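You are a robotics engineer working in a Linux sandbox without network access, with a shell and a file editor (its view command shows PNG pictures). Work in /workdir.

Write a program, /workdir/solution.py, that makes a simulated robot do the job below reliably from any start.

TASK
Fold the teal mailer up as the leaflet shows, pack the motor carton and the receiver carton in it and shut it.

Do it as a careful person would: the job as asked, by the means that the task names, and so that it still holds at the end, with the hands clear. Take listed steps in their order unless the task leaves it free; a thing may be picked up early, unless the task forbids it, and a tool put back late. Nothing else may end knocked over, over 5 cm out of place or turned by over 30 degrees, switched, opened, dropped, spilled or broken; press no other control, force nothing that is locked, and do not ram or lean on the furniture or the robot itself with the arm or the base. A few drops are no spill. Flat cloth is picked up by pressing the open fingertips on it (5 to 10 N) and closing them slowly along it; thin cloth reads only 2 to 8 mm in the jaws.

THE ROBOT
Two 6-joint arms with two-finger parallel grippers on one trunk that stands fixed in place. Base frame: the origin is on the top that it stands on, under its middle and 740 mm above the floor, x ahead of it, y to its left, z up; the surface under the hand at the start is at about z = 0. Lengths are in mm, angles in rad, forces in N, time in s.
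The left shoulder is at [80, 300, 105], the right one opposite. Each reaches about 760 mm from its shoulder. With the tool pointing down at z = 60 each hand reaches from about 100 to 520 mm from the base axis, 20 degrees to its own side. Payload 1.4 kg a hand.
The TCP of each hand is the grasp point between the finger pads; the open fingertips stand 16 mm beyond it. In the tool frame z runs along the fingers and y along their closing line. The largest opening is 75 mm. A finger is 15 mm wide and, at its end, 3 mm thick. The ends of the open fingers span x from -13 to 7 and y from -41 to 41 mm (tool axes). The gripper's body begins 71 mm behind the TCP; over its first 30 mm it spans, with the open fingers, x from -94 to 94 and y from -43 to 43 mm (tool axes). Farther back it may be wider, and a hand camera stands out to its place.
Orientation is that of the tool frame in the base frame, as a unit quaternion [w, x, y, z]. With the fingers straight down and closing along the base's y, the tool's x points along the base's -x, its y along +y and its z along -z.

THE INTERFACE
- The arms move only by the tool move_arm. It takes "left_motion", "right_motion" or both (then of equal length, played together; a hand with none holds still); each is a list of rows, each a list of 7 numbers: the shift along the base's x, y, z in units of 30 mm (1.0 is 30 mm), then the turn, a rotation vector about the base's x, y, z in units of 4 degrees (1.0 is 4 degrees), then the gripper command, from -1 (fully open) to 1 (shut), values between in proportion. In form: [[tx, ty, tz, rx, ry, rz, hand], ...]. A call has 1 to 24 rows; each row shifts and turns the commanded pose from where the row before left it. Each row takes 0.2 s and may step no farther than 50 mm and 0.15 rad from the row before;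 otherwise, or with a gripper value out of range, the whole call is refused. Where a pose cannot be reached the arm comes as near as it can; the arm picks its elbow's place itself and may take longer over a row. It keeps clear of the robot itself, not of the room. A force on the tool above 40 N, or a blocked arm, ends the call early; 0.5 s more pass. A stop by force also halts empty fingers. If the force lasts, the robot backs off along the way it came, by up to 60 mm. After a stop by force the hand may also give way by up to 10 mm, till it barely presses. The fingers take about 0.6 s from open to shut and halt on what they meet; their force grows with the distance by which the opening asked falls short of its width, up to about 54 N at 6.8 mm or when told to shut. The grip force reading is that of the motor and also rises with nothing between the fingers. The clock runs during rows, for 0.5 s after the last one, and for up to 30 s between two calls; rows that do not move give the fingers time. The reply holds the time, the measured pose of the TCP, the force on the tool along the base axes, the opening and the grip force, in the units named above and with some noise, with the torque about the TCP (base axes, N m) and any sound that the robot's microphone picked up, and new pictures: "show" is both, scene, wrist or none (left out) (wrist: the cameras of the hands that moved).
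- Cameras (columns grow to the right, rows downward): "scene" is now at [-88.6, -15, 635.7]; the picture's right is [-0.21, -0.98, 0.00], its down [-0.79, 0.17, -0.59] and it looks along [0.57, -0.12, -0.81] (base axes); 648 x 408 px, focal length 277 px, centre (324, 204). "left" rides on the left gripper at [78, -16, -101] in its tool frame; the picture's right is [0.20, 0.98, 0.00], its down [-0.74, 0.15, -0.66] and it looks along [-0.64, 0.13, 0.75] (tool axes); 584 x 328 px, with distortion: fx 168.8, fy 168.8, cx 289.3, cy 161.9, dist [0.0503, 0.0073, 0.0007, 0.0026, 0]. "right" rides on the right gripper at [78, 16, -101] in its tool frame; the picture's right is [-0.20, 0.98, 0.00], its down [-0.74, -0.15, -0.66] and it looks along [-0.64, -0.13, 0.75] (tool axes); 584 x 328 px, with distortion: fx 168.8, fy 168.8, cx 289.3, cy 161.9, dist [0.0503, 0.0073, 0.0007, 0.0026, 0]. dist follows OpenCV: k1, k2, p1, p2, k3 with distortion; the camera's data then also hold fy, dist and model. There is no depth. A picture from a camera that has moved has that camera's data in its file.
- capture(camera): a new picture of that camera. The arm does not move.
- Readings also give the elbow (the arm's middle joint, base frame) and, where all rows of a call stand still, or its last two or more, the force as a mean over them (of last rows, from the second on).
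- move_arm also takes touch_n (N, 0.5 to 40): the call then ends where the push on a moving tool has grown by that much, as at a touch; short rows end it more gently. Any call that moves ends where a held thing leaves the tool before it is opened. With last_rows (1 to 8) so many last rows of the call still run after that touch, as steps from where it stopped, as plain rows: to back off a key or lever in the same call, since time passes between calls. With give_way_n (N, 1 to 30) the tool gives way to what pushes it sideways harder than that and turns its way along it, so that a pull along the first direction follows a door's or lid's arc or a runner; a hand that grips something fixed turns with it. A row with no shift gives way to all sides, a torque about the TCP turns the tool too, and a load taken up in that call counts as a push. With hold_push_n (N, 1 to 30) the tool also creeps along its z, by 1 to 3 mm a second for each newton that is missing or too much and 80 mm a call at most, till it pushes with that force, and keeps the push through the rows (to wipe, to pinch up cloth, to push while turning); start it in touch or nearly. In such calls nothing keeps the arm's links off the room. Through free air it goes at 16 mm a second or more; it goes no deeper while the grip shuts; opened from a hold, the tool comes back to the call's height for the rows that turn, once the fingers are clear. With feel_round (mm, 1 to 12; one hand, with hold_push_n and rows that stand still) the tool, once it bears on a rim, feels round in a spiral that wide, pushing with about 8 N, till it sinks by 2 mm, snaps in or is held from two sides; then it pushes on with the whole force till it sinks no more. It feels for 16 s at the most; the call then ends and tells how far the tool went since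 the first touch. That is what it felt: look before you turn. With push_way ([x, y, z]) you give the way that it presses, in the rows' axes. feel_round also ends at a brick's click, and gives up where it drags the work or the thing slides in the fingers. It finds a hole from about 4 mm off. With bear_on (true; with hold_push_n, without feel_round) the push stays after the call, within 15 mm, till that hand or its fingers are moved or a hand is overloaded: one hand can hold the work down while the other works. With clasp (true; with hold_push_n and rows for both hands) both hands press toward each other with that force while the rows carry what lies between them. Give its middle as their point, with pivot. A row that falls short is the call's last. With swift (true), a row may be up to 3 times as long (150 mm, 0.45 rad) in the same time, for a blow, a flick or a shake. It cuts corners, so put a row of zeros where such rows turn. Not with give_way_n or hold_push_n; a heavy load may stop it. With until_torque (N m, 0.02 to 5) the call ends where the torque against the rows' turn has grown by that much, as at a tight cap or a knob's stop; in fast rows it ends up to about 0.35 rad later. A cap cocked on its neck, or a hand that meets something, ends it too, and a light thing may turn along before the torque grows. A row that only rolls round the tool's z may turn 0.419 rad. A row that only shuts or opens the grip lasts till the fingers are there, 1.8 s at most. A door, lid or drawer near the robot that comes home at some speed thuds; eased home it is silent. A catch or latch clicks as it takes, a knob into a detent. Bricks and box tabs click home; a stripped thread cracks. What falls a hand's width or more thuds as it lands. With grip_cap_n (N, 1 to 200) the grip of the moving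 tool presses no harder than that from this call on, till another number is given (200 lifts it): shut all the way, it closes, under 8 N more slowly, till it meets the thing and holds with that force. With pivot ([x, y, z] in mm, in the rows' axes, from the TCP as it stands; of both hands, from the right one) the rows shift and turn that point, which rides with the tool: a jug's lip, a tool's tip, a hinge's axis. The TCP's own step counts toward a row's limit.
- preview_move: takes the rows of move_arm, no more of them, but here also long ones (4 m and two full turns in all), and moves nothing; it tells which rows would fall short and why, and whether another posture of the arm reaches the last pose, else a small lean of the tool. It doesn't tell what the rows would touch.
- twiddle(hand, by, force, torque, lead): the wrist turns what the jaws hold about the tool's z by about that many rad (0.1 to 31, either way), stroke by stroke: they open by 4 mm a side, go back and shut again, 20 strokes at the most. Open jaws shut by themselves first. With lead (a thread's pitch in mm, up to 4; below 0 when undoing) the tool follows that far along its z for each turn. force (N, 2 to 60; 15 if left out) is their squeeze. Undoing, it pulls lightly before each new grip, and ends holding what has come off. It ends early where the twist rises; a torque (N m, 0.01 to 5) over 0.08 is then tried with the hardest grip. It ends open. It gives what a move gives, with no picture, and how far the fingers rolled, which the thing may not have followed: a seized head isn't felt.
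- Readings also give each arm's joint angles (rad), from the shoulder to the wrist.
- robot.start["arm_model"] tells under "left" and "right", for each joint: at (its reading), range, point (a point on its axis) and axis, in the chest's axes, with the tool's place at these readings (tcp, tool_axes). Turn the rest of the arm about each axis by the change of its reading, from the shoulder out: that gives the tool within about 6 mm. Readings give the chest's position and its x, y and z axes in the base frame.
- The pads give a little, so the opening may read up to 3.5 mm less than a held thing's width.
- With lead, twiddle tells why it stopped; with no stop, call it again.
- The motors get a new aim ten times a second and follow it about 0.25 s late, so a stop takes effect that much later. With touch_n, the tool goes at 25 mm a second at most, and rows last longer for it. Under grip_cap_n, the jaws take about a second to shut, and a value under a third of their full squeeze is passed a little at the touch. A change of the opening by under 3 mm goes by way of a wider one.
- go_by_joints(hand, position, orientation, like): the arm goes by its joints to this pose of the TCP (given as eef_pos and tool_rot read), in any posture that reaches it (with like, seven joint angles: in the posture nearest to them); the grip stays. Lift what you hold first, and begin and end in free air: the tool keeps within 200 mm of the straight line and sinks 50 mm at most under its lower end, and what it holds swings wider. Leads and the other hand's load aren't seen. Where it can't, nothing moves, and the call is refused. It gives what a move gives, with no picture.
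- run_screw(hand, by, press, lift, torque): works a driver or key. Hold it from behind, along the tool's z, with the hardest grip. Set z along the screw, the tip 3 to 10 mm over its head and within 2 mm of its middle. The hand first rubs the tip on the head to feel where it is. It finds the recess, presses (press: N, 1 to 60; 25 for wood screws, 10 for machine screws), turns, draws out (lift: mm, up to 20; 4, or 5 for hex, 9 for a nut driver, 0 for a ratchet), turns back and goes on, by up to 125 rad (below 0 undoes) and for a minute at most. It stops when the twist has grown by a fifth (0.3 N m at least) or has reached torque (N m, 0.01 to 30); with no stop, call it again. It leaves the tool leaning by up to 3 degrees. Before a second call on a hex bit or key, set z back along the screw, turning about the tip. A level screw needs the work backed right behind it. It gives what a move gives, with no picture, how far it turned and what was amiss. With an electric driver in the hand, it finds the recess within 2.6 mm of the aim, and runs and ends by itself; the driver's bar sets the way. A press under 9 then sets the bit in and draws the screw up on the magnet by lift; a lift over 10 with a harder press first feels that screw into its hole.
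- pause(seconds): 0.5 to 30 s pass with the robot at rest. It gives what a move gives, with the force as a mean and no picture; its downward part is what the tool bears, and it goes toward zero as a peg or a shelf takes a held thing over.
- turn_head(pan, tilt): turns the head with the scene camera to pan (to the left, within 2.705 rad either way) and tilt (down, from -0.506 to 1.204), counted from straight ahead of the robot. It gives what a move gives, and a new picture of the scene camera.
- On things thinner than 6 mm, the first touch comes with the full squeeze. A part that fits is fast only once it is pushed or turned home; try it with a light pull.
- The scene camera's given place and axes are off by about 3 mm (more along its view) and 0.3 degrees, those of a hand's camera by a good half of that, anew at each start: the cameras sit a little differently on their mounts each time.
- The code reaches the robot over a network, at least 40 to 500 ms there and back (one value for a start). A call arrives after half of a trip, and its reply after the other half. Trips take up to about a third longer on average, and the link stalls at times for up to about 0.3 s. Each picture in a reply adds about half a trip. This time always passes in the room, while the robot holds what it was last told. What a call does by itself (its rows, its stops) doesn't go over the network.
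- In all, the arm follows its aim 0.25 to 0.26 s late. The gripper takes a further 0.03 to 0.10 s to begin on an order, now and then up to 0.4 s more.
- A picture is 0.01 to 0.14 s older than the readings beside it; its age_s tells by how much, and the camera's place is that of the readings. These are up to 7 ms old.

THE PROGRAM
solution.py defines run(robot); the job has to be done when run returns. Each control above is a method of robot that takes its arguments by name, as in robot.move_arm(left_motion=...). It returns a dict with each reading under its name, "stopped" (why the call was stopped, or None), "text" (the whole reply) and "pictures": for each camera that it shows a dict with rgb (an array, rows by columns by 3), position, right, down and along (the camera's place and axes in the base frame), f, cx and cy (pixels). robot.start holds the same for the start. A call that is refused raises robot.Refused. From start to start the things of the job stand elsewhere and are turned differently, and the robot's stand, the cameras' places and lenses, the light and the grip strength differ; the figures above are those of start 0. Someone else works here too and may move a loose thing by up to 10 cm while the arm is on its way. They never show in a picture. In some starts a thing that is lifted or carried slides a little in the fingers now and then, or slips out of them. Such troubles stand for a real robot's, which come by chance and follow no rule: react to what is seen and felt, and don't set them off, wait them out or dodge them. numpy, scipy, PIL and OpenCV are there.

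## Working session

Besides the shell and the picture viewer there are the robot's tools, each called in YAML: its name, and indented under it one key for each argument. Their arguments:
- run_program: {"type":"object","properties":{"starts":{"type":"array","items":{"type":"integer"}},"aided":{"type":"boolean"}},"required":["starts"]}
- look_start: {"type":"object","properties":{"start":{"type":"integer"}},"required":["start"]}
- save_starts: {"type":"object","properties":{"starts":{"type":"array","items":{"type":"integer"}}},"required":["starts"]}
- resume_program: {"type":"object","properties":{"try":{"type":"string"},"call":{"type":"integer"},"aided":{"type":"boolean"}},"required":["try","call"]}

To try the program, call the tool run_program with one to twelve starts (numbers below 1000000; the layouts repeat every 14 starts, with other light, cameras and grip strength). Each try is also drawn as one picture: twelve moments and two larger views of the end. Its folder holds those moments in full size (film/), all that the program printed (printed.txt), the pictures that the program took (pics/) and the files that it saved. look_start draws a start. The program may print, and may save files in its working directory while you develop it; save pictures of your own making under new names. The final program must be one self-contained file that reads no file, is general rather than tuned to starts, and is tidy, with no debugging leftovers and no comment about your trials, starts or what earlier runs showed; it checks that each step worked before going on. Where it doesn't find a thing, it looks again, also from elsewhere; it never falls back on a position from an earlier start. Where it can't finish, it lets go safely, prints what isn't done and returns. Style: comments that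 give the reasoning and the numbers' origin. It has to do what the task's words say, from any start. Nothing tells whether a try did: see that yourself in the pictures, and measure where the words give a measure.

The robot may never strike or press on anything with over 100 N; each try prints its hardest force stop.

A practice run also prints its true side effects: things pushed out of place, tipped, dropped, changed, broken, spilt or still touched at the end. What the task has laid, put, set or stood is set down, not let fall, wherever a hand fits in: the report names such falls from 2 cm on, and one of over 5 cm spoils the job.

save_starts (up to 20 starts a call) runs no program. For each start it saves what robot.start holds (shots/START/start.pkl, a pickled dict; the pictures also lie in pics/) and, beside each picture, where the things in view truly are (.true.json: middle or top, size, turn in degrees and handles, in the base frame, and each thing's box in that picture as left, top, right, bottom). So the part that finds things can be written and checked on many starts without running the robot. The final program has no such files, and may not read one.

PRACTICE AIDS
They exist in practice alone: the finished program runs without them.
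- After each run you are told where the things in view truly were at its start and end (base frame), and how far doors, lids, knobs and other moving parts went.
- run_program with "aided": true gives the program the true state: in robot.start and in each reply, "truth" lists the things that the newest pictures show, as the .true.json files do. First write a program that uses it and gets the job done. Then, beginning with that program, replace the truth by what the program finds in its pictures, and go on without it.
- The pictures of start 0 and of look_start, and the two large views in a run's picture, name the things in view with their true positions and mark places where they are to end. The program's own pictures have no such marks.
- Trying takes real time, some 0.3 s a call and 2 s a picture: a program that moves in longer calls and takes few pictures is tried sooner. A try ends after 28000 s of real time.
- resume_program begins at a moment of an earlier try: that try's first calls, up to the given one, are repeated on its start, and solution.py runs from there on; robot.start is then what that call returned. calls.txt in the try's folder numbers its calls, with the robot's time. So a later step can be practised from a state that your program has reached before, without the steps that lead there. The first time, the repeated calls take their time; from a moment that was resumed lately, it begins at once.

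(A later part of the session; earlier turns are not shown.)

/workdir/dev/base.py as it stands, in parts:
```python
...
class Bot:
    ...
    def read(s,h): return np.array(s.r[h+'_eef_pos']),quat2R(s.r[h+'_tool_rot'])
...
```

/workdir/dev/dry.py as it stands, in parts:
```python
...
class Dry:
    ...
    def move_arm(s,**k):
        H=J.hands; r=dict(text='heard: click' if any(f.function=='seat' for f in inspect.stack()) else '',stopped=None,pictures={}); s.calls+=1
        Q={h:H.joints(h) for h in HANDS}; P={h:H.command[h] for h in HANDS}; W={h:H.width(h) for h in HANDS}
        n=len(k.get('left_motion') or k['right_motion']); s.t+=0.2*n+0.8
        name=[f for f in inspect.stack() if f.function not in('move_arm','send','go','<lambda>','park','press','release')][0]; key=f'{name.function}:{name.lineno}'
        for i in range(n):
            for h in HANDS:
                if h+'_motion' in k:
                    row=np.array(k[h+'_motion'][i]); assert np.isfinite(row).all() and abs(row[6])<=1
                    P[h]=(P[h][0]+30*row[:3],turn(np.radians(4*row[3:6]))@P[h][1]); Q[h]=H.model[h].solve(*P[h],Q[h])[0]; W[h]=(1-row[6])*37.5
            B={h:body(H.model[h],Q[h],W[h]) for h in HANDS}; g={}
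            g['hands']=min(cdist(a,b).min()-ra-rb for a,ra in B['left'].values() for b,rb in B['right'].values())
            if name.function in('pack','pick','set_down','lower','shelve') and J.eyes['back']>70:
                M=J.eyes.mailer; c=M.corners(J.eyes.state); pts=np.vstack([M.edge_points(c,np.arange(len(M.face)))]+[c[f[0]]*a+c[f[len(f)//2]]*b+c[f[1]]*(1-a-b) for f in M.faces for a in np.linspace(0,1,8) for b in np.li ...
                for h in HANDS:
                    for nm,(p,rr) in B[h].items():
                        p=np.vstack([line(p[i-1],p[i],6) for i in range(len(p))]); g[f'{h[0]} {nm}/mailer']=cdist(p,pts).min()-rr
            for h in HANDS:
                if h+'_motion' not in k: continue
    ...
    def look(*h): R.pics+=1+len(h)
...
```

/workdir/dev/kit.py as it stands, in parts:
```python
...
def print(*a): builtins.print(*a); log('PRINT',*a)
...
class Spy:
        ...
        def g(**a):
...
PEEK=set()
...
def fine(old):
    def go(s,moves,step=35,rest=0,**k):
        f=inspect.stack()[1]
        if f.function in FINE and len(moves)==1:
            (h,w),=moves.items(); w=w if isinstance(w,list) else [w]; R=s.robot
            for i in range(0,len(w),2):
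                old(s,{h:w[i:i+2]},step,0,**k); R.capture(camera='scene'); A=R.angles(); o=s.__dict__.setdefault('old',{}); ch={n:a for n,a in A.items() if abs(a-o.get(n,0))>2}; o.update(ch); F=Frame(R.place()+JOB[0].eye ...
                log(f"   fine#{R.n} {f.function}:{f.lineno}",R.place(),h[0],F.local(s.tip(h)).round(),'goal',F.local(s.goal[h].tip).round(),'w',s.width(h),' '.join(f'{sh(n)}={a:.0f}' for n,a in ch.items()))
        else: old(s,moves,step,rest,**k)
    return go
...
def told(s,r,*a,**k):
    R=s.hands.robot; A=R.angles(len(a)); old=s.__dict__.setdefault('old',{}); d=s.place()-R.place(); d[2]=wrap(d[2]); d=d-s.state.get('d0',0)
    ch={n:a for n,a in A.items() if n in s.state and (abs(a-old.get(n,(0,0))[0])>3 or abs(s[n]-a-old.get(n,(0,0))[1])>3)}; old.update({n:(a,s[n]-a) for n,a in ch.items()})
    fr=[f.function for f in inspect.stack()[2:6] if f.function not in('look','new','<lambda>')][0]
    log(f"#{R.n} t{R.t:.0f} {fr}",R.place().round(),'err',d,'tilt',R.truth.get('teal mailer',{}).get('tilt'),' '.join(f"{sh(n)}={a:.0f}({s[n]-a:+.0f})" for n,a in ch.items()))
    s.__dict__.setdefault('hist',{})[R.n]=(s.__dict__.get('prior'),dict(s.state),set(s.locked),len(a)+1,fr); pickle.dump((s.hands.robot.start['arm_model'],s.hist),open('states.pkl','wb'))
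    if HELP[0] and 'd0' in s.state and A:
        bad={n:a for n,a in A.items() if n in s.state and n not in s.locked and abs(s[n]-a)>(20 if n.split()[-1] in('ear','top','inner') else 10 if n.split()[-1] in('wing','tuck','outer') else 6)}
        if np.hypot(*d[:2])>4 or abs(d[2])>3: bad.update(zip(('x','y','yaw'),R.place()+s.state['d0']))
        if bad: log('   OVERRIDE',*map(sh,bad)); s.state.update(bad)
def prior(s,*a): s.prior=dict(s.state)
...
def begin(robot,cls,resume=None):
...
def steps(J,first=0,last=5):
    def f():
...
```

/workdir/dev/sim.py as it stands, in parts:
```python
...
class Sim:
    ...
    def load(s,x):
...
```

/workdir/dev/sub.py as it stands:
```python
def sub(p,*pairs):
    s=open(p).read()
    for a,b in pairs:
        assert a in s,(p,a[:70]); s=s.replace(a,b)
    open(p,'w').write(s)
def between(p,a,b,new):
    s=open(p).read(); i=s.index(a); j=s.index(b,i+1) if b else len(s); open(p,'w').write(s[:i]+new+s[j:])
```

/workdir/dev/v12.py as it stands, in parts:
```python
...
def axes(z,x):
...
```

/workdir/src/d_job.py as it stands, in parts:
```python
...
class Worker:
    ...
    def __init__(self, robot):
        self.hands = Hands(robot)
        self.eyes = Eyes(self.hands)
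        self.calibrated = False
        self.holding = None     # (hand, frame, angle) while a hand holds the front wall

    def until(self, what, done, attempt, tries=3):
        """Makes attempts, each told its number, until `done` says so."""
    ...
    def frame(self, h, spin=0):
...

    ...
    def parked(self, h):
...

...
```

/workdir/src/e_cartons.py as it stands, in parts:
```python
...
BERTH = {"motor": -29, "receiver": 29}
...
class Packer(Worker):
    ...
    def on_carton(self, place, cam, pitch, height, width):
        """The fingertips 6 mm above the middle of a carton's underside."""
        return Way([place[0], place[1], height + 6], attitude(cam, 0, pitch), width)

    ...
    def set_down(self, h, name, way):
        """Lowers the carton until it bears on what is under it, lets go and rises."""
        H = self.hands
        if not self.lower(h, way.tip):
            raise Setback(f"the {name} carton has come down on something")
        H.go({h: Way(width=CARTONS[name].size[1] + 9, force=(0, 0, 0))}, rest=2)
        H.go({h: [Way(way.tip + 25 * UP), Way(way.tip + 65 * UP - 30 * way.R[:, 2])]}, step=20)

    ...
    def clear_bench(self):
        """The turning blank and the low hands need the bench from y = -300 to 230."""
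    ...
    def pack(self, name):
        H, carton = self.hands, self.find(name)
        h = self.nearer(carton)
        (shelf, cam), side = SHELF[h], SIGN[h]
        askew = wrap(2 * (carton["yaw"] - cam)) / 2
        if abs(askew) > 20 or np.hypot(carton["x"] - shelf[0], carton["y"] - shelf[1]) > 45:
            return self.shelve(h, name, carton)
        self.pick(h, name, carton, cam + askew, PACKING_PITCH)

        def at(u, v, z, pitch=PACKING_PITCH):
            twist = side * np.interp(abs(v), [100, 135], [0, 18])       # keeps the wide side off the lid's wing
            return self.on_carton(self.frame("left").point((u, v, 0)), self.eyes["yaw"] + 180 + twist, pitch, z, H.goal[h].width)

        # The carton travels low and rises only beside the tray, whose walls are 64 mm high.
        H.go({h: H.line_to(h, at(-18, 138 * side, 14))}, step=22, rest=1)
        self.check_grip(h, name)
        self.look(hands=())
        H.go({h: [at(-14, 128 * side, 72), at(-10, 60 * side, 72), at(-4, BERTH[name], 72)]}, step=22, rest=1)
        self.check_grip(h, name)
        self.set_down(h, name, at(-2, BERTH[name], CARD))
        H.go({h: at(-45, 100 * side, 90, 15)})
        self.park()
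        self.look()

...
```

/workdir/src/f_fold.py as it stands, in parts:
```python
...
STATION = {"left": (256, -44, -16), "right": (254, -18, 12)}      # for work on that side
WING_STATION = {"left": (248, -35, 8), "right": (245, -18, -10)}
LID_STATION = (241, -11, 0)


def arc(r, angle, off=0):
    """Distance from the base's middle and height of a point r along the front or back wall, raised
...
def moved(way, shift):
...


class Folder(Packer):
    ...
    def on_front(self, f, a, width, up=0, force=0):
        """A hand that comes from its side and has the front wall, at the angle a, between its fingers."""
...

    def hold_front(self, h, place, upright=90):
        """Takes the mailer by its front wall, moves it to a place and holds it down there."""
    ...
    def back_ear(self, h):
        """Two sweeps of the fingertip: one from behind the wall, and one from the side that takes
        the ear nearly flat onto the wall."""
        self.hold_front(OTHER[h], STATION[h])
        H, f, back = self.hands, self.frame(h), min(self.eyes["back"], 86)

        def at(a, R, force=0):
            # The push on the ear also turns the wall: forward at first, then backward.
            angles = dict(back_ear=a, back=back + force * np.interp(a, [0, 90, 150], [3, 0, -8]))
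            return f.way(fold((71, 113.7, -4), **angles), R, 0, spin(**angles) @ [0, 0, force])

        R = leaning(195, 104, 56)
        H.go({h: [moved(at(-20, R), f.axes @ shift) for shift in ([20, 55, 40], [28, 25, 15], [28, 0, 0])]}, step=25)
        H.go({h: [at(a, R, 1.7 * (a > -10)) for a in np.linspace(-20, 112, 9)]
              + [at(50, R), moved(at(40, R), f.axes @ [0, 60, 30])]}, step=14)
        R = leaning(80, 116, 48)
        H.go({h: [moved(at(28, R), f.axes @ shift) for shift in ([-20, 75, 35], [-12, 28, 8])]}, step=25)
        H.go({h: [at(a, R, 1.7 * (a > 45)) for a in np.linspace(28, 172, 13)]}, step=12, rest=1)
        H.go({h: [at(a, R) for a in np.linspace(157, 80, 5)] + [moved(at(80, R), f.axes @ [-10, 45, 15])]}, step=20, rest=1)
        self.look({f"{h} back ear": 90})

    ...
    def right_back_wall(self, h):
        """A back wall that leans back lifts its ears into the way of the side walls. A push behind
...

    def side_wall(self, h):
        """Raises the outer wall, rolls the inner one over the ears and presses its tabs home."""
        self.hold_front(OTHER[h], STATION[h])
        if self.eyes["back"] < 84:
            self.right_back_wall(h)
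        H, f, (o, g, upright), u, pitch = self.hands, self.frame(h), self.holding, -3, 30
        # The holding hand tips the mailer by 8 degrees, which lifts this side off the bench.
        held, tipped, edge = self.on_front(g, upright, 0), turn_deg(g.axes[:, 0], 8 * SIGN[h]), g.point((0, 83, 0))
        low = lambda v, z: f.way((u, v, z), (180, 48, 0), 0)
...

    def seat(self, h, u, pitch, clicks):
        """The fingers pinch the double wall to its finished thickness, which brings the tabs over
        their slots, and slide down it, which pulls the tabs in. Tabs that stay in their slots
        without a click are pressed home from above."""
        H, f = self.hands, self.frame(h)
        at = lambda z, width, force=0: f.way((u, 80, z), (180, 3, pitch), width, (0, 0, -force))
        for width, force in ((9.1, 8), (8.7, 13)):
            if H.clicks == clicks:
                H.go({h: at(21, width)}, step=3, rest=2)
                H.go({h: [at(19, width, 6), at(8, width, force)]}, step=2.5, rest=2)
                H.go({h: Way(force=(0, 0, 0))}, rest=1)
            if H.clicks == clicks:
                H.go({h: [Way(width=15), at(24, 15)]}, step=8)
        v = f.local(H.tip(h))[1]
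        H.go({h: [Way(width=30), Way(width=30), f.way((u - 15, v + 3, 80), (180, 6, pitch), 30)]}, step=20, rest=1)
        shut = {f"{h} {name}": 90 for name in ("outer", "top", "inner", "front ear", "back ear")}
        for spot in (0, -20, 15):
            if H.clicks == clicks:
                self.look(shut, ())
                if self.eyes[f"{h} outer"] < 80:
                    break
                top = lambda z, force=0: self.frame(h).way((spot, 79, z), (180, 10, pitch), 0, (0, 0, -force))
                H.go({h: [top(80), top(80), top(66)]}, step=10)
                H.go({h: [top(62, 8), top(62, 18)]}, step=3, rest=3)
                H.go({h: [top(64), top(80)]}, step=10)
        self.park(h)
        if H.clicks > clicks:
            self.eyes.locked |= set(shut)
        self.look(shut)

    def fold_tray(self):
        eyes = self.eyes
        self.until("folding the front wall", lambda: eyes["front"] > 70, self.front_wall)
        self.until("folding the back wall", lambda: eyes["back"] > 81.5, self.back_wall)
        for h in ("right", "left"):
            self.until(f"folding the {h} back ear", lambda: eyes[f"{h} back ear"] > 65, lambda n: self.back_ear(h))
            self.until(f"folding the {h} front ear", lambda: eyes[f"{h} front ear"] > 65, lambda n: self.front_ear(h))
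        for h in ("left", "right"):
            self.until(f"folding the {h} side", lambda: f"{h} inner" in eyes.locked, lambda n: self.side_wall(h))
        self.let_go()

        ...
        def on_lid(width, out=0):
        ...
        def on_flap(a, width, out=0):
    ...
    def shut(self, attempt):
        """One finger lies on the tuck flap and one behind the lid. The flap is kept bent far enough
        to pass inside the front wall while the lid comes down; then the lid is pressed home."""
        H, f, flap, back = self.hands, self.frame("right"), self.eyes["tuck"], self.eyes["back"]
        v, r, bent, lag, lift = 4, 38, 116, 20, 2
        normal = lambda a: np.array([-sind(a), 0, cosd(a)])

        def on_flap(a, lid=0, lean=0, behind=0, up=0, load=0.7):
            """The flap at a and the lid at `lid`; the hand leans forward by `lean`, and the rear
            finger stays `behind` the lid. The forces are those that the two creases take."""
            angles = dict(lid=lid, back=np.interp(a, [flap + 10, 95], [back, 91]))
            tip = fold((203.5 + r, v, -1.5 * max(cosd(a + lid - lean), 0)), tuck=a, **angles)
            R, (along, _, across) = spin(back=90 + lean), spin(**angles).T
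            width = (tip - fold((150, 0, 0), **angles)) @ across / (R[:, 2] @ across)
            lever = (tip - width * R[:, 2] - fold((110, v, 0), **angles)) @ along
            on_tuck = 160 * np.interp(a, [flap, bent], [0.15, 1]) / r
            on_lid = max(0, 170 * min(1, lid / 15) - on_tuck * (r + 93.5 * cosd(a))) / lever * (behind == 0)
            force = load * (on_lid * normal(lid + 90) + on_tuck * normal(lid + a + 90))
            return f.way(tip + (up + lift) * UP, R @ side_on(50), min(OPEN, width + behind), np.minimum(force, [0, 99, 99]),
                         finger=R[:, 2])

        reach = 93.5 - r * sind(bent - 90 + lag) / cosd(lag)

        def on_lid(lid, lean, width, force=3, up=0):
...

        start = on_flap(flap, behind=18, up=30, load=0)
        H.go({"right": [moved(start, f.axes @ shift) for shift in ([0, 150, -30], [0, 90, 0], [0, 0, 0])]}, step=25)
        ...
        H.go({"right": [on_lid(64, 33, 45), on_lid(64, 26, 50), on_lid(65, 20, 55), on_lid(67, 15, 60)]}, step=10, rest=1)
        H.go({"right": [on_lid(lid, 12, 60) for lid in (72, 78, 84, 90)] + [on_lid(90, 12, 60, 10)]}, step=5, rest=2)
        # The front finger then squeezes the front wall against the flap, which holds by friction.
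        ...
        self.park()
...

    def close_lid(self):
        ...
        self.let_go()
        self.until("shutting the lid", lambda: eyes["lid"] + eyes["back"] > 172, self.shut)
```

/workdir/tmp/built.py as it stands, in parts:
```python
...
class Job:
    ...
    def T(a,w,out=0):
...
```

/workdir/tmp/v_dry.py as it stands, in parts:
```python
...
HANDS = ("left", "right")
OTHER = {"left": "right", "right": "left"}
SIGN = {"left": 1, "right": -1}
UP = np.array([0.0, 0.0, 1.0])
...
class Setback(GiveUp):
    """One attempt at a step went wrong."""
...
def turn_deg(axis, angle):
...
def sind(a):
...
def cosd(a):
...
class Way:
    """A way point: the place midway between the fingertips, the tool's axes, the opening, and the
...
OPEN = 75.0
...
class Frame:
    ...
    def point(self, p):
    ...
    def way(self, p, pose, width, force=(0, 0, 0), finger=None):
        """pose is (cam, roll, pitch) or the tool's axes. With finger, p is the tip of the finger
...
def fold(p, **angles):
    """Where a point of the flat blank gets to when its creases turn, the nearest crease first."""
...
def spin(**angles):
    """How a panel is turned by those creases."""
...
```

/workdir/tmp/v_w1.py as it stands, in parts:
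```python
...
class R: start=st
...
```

View /workdir/runs/068_start8/film.png

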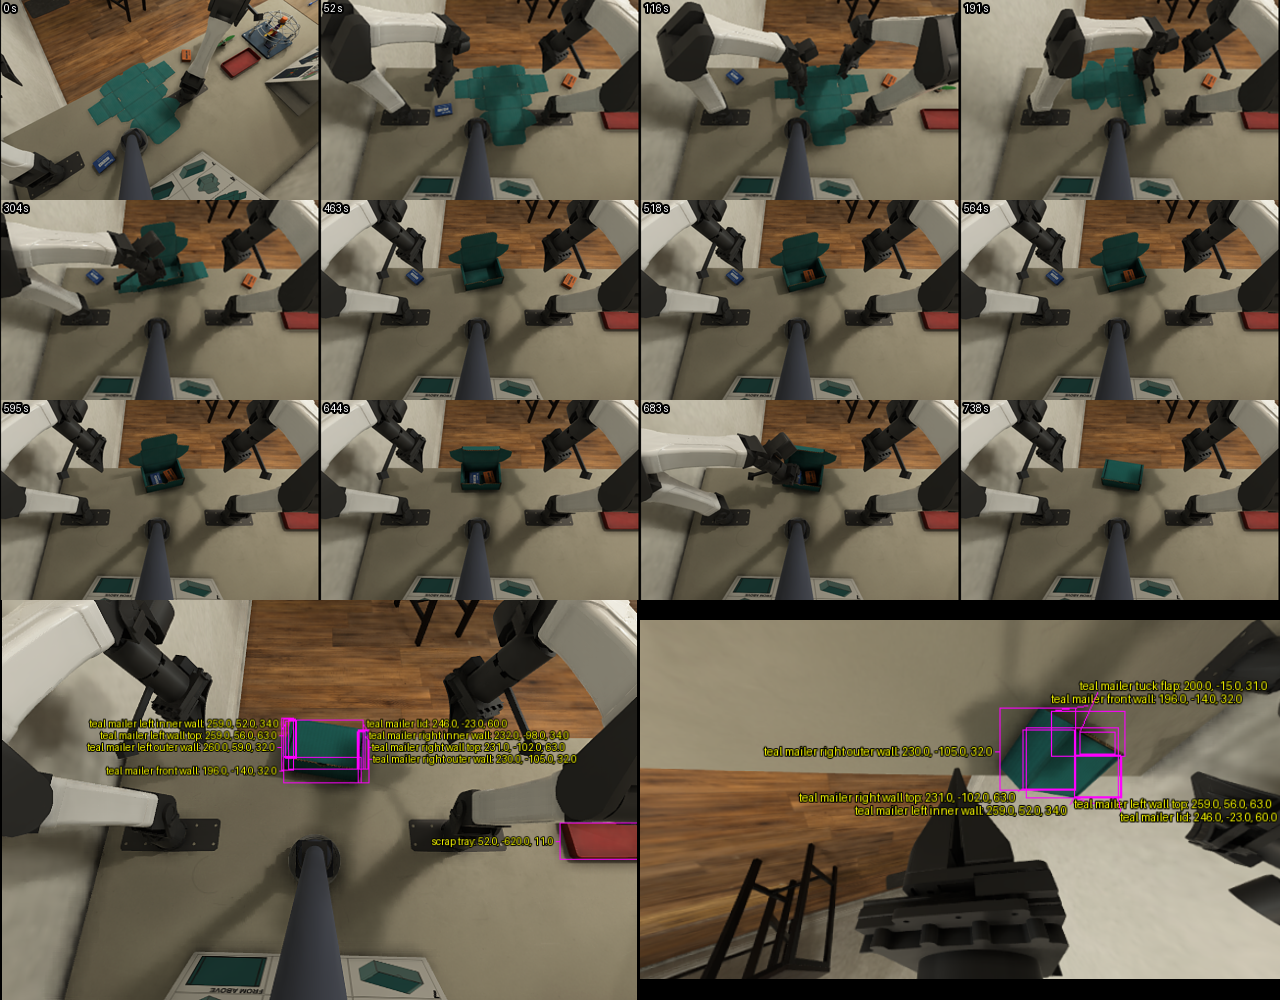

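```bash
cd /workdir; python3 - <<'EOF'
import pickle,numpy as np,cv2
ims=[]
for n in (279,336):
    d=pickle.load(open(f'runs/068_start8/look{n}.pkl','rb')); T=d['truth']; m=T['teal mailer']; y=np.radians(m['yaw']+90); R=np.array([[np.cos(y),np.sin(y)],[-np.sin(y),np.cos(y)]])
    for c in ('motor carton','receiver carton'): print(n,c,(R@(np.array(T[c]['centre'][:2])-m['centre'][:2])).round(),T[c]['centre'][2],T[c]['yaw']-m['yaw']-90,T[c]['tilt'],T[c]['n'])
d=pickle.load(open('runs/068_start8/look334.pkl','rb')); a=d['r']['pictures']['scene']['rgb'][90:220,250:400]
d=pickle.load(open('runs/068_start8/look410.pkl','rb')); b=d['r']['pictures']['scene']['rgb'][90:220,250:400]
cv2.imwrite('tmp/a.png',cv2.resize(np.clip(np.hstack([a,b])*1.8,0,255).astype(np.uint8),None,fx=3,fy=3)[...,::-1])
EOF
grep -c . runs/068_start8/calls.txt; python3 - <<'EOF'
import pickle
d=pickle.load(open('/workdir/runs/068_start8/look412.pkl','rb'))
for k,v in d['truth'].items():
    if 'mailer' in k: print(k,{a:b for a,b in v.items() if a in('now','n','shut','state','closed')})
print(d['truth']['teal mailer'])
EOF
```

```text
279 motor carton [ -6. -25.] 13.0 -182.0 0 279
279 receiver carton [ 94. 301.] 9.0 -147.0 0 279
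336 motor carton [  1. -38.] 13.0 -167.0 0 336
336 receiver carton [-4. 29.] 12.0 -179.0 0 336
412
teal mailer {'n': 411}
teal mailer inside {'n': 409}
teal mailer right inner wall {'now': 95.8, 'n': 412}
teal mailer right front ear {'now': 89.4, 'n': 411}
teal mailer right wall top {'now': 83.5, 'n': 412}
teal mailer left inner wall {'now': 96.8, 'n': 412}
teal mailer right outer wall {'now': 89.6, 'n': 412}
teal mailer left wall top {'now': 82.4, 'n': 412}
teal mailer left outer wall {'now': 89.6, 'n': 412}
teal mailer left back ear {'now': 89.4, 'n': 390}
teal mailer left front ear {'now': 89.4, 'n': 411}
teal mailer left lid wing {'now': 89.0, 'n': 411}
teal mailer back wall {'now': 90.9, 'n': 411}
teal mailer front wall {'now': 88.6, 'n': 412}
teal mailer lid {'now': 91.9, 'n': 412}
teal mailer right back ear {'now': 89.4, 'n': 373}
teal mailer right lid wing {'now': 89.0, 'n': 411}
teal mailer tuck flap {'now': 87.6, 'n': 412}
{'name': 'teal mailer', 'centre': [245.0, -23.0, 2.0], 'size': [166.0, 98.0, 3.0], 'yaw': -100.0, 'tilt': 0, 'foot_top_z': [0.0, 3.0], 'n': 411}
```

View /workdir/tmp/a.png

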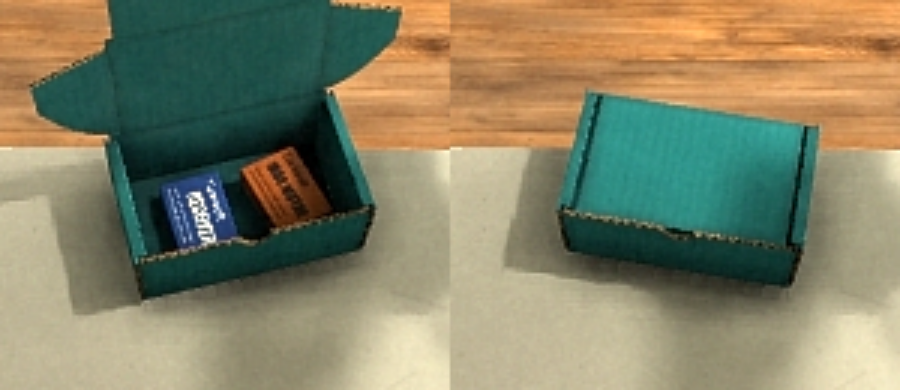

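```bash
cd /workdir; PYTHONPATH=dev python3 - <<'EOF'
from sub import *
sub('dev/kit.py',("else: old(s,moves,step,rest,**k)","else: old(s,moves,step=step,rest=rest,**k)"))
sub('src/e_cartons.py',('at(-2, BERTH','at(2, BERTH'),('CARTONS[name].size[1] + 9','CARTONS[name].size[1] + 8'))
sub('src/d_job.py',('''        for h in HANDS:
            moves = []
''','''        for h in HANDS:
            if np.linalg.norm(H.tip(h) - self.parked(h).tip) < 15 and H.width(h) < 5:
                continue
            moves = []
'''),
('''        self.holding = None     # (hand, frame, angle) while a hand holds the front wall
''','''        self.holding = None     # (hand, frame, angle) while a hand holds the front wall
        self.rolled = set()     # sides whose inner wall is no longer flat
'''))
sub('src/f_fold.py',
('''        H.go({h: [at(a, R, 1.7 * (a > -10)) for a in np.linspace(-20, 112, 9)]
              + [at(50, R), moved(at(40, R), f.axes @ [0, 60, 30])]}, step=14)
''','''        H.go({h: [at(a, R, 1.7 * (a > -10)) for a in np.linspace(-20, 118, 9)]}, step=10, rest=2)
        H.go({h: [at(a, R) for a in (95, 70, 45)] + [moved(at(35, R), f.axes @ [0, 60, 30])]}, step=14, rest=1)
'''),
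('''        H.go({h: [moved(at(28, R), f.axes @ shift) for shift in ([-20, 75, 35], [-12, 28, 8])]}, step=25)
        H.go({h: [at(a, R, 1.7 * (a > 45)) for a in np.linspace(28, 172, 13)]}, step=12, rest=1)
''','''        H.go({h: [moved(at(18, R), f.axes @ shift) for shift in ([-20, 75, 35], [-8, 28, 8], [0, 0, 0])]}, step=20, rest=1)
        H.go({h: [at(a, R, 1.7 * (a > 45)) for a in np.linspace(28, 172, 13)]}, step=12, rest=1)
'''))
between('src/f_fold.py','    def side_wall(self','    def seat(self','''    def raise_side(self, h):
        """The holding hand tips the mailer by 8 degrees, which lifts this side off the bench. The
        other gets under it and raises the outer wall."""
        H, f, (o, g, upright) = self.hands, self.frame(h), self.holding
        held, tipped, edge = self.on_front(g, upright, 0), turn_deg(g.axes[:, 0], 8 * SIGN[h]), g.point((0, 83, 0))
        low = lambda v, z: f.way((SIDE_U, v, z), (180, 48, 0), 0)

        def raised(a, force=0):
            return f.way(fold((SIDE_U, 194, -4 - 17 * sind(max(42 - a, 0))), outer=a),
                         (180, np.interp(a, [15, 90], [48, 60]), np.interp(a, [10, 60], [0, SIDE_PITCH])), 0,
                         spin(outer=a) @ [0, 0, force])

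        H.go({o: Way(edge + tipped @ (held.tip - edge) + 2 * UP, tipped @ held.R, 0, (0, 0, 0)), h: low(232, 40)}, step=25)
        H.go({h: [low(228, 7), low(194, 6)]}, step=14)
        H.go({o: [held, self.on_front(g, upright, 0, force=12)], h: raised(14)}, step=12, rest=1)
        H.go({h: [raised(a, 1) for a in np.linspace(14, 94, 9)]}, step=18, rest=1)

    def raise_sprung_side(self, h):
        """A side that has sprung open is taken between the open fingers, the lower one under it."""
        H, f, start = self.hands, self.frame(h), min(self.eyes[f"{h} outer"], 85) - 10

        def at(a, out=0):
            return f.way(fold((SIDE_U, 138, -2), outer=a) + [0, out, 0], (180, 55, SIDE_PITCH), OPEN, finger=(0, 1, -1))

        H.go({h: [at(start, 75), at(start)]}, step=20)
        H.go({h: [at(a) for a in np.linspace(start, 92, 6)]}, step=12, rest=1)

    def side_wall(self, h, attempt):
        """Raises the outer wall, rolls the inner one over the ears and presses its tabs home."""
        self.hold_front(OTHER[h], STATION[h])
        H, again = self.hands, h in self.rolled
        if self.eyes["back"] < 83 and self.eyes[f"{h} outer"] < 70:
            self.right_back_wall(h)
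        self.raise_sprung_side(h) if again else self.raise_side(h)
        self.look({f"{h} outer": 90}, ())
        if self.eyes[f"{h} outer"] < 70:
            raise Setback(f"the {h} outer wall has not come up")
        f, clicks = self.frame(h), H.clicks

        def rolled(a, width=None, load=1):
            """One finger turns the inner wall by a, while the other backs the outer wall. The first
            slides away from the creases as it goes: under that pull the narrow top folds first."""
            inner, r = max(a - 90, min(a / 2, 7)), np.interp(a, [5, 60, 120, 155], [24, 30, 41, 48])
            tip = fold((SIDE_U, 151 + r, -0.5), inner=inner, top=a - inner, outer=90)
            roll = np.interp(a, [30, 45, 70, 90, 120, 150, 170], [60, 56, 42, 33, 20, 7, 3])
            if width is None:
                width = min(OPEN, (85.5 - tip[1]) / cosd(roll)) if a > 45 else OPEN
            force = load * spin(top=a, outer=90) @ [0, 1.5, 120 / (r + 7)]
            return f.way(tip, (180, roll, SIDE_PITCH), width, np.minimum(force, 0), finger=(0, -1, 1))

        if not again:
            H.go({h: [rolled(5, width, 0) for width in np.linspace(0, OPEN, 11)]}, step=12)
            H.go({h: [rolled(a) for a in (15, 30, 45)]}, step=6, rest=1)
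        self.rolled.add(h)
        # The halts give the top's crease time to take its set.
        for angles in ((60, 72), (84, 96), (108, 120), (130, 140), (150, 155)):
            H.go({h: [rolled(a) for a in angles]}, step=6, rest=1)
        self.seat(h, clicks)

''')
s=open('src/f_fold.py').read(); a=s.index('    def seat(self'); b=s.index('    def fold_tray(')
t=s[a:b].replace('def seat(self, h, u, pitch, clicks)','def seat(self, h, clicks)').replace('(u, 80, z)','(SIDE_U, 80, z)').replace('(u - 15,','(SIDE_U - 15,').replace(', pitch)',', SIDE_PITCH)')
open('src/f_fold.py','w').write(s[:a]+t+s[b:])
sub('src/f_fold.py',
('LID_STATION = (241, -11, 0)\n','''LID_STATION = (241, -11, 0)
# At the side walls the hand works just ahead of the middle, leaning so that its wide side clears the lid.
SIDE_U, SIDE_PITCH = -3, 30
'''),
('    def side_wall(self, h, attempt):','    def side_wall(self, h):'),
('''self.back_wall)
        for h in''','''self.back_wall)
        self.clear_bench()
        for h in'''),
('''        H, f, flap, back = self.hands, self.frame("right"), self.eyes["tuck"], self.eyes["back"]
''','''        H, f, flap, back = self.hands, self.frame("right"), min(self.eyes["tuck"], 75), self.eyes["back"]
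        ajar = self.eyes["lid"] + back - 90 if attempt else 0       # where an earlier attempt has left the lid
'''),
('''            angles = dict(lid=lid, back=np.interp(a, [flap + 10, 95], [back, 91]))
''','''            if lid < ajar:
                lid, lean = ajar, lean + ajar - lid
            angles = dict(lid=lid, back=np.interp(a, [flap + 10, 95], [back, 91]))
'''),
('lambda: eyes["lid"] + eyes["back"] > 172','lambda: eyes["lid"] + eyes["back"] > 175'))
between('src/f_fold.py','        start = on_flap(flap, behind=18','        H.go({"right": [on_lid(lid, 12, 60) for','''        if ajar < 60:
            start = on_flap(flap, behind=18, up=30, load=0)
            H.go({"right": [moved(start, f.axes @ shift) for shift in ([0, 150, -30], [0, 90, 0], [0, 0, 0])]}, step=25)
            H.go({"right": [on_flap(a, np.interp(a, [flap, 85], [0, 4]), np.interp(a, [70, 95], [0, 5 - lag]),
                                    np.interp(a, [flap, 100], [18, 12])) for a in np.linspace(flap, 94, 6)]}, step=8, rest=1)
            H.go({"right": [on_flap(96, 5, 5 - lag, 5), on_flap(bent - 8, 7, 7 - lag)]}, step=4, rest=1)
            for a, lids, step in ((bent - 8, (10, 16, 22), 10), (bent - 8, (28, 33, 38), 10), (bent, (46, 50, 54), 8), (bent, (58, 63), 8)):
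                H.go({"right": [on_flap(a, lid, lid - lag) for lid in lids]}, step=step, rest=1)
            H.go({"right": [on_lid(64, 33, 45), on_lid(64, 26, 50), on_lid(65, 20, 55), on_lid(67, 15, 60)]}, step=10, rest=1)
        else:
            H.go({"right": on_lid(67, 15, 60, 0, 30)})
''')
EOF
cat > dev/n1.py <<'EOF'
def run(robot):
    J=begin(robot,Folder); PEEK.update(('back_ear','right_back_wall','seat','set_down','lower','pack')); steps(J)
EOF
sed -i "s/if HELP\[0\] and 'd0' in s.state and A:/if 'd0' in s.state and A:/; s/if bad: log('   OVERRIDE',\*map(sh,bad)); s.state.update(bad)/if bad: log('   OVERRIDE' if HELP[0] else '   WRONG',*map(sh,bad)); HELP[0] and s.state.update(bad)/" dev/kit.py
dev/v.sh dry.py 6 2>&1| tail -3 | cut -c1-1300; dev/b.sh n1.py
```

```text
stroke [ 260.4  -82.9 -171.2] stroke [254.1 -65.3 132.8] 
 6 t 619 calls 244 pics 100 {'calibrate:968': (22, 'l elbow/wall'), 'calibrate:970': (21, 'l elbow/wall'), 'front_wall:1222': (19, 'r camera/upper arm'), 'front_wall:1224': (8, 'l rail/table'), 'front_wall:1234': (17, 'r rail/table'), 'front_wall:1235': (22, 'r rail/table'), 'front_wall:1239': (14, 'l rail/table'), 'swing:1248': (19, 'hands'), 'back_wall:1276': (12, 'r camera/table'), 'hold_front:1311': (14, 'l elbow/wall'), 'let_go:1326': (10, 'l elbow/wall'), 'hold_front:1316': (11, 'r camera/column'), 'raise_side:1394': (14, 'r camera/column'), 'raise_side:1396': (8, 'r camera/column'), 'side_wall:1438': (17, 'hands'), 'seat:1449': (18, 'hands'), 'seat:1450': (20, 'hands'), 'seat:1451': (21, 'hands'), 'seat:1455': (21, 'hands'), 'seat:1466': (18, 'l elbow/wall'), 'let_go:1325': (17, 'r camera/column'), 'shelve:1068': (21, 'r camera/upper arm'), 'pick:1033': (17, 'l elbow/wall'), 'pack:1099': (11, 'l elbow/wall'), 'pack:1102': (11, "l ('finger',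 1)/mailer"), 'lower:899': (2, "r ('finger', -1)/mailer"), 'lower:900': (-5, "r ('finger', -1)/mailer"), 'set_down:1054': (2, "r ('finger', -1)/mailer"), 'set_down:1055': (4, "l ('finger', 1)/mailer"), 'pick:1038': (18, 'l elbow/wall'), 'pick:1042': (19, 'l elbow/wall'), 'pack:1105': (21, "l ('finger', -1)/mailer"), 'pack:1106': (12, 'l 
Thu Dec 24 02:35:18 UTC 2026
```

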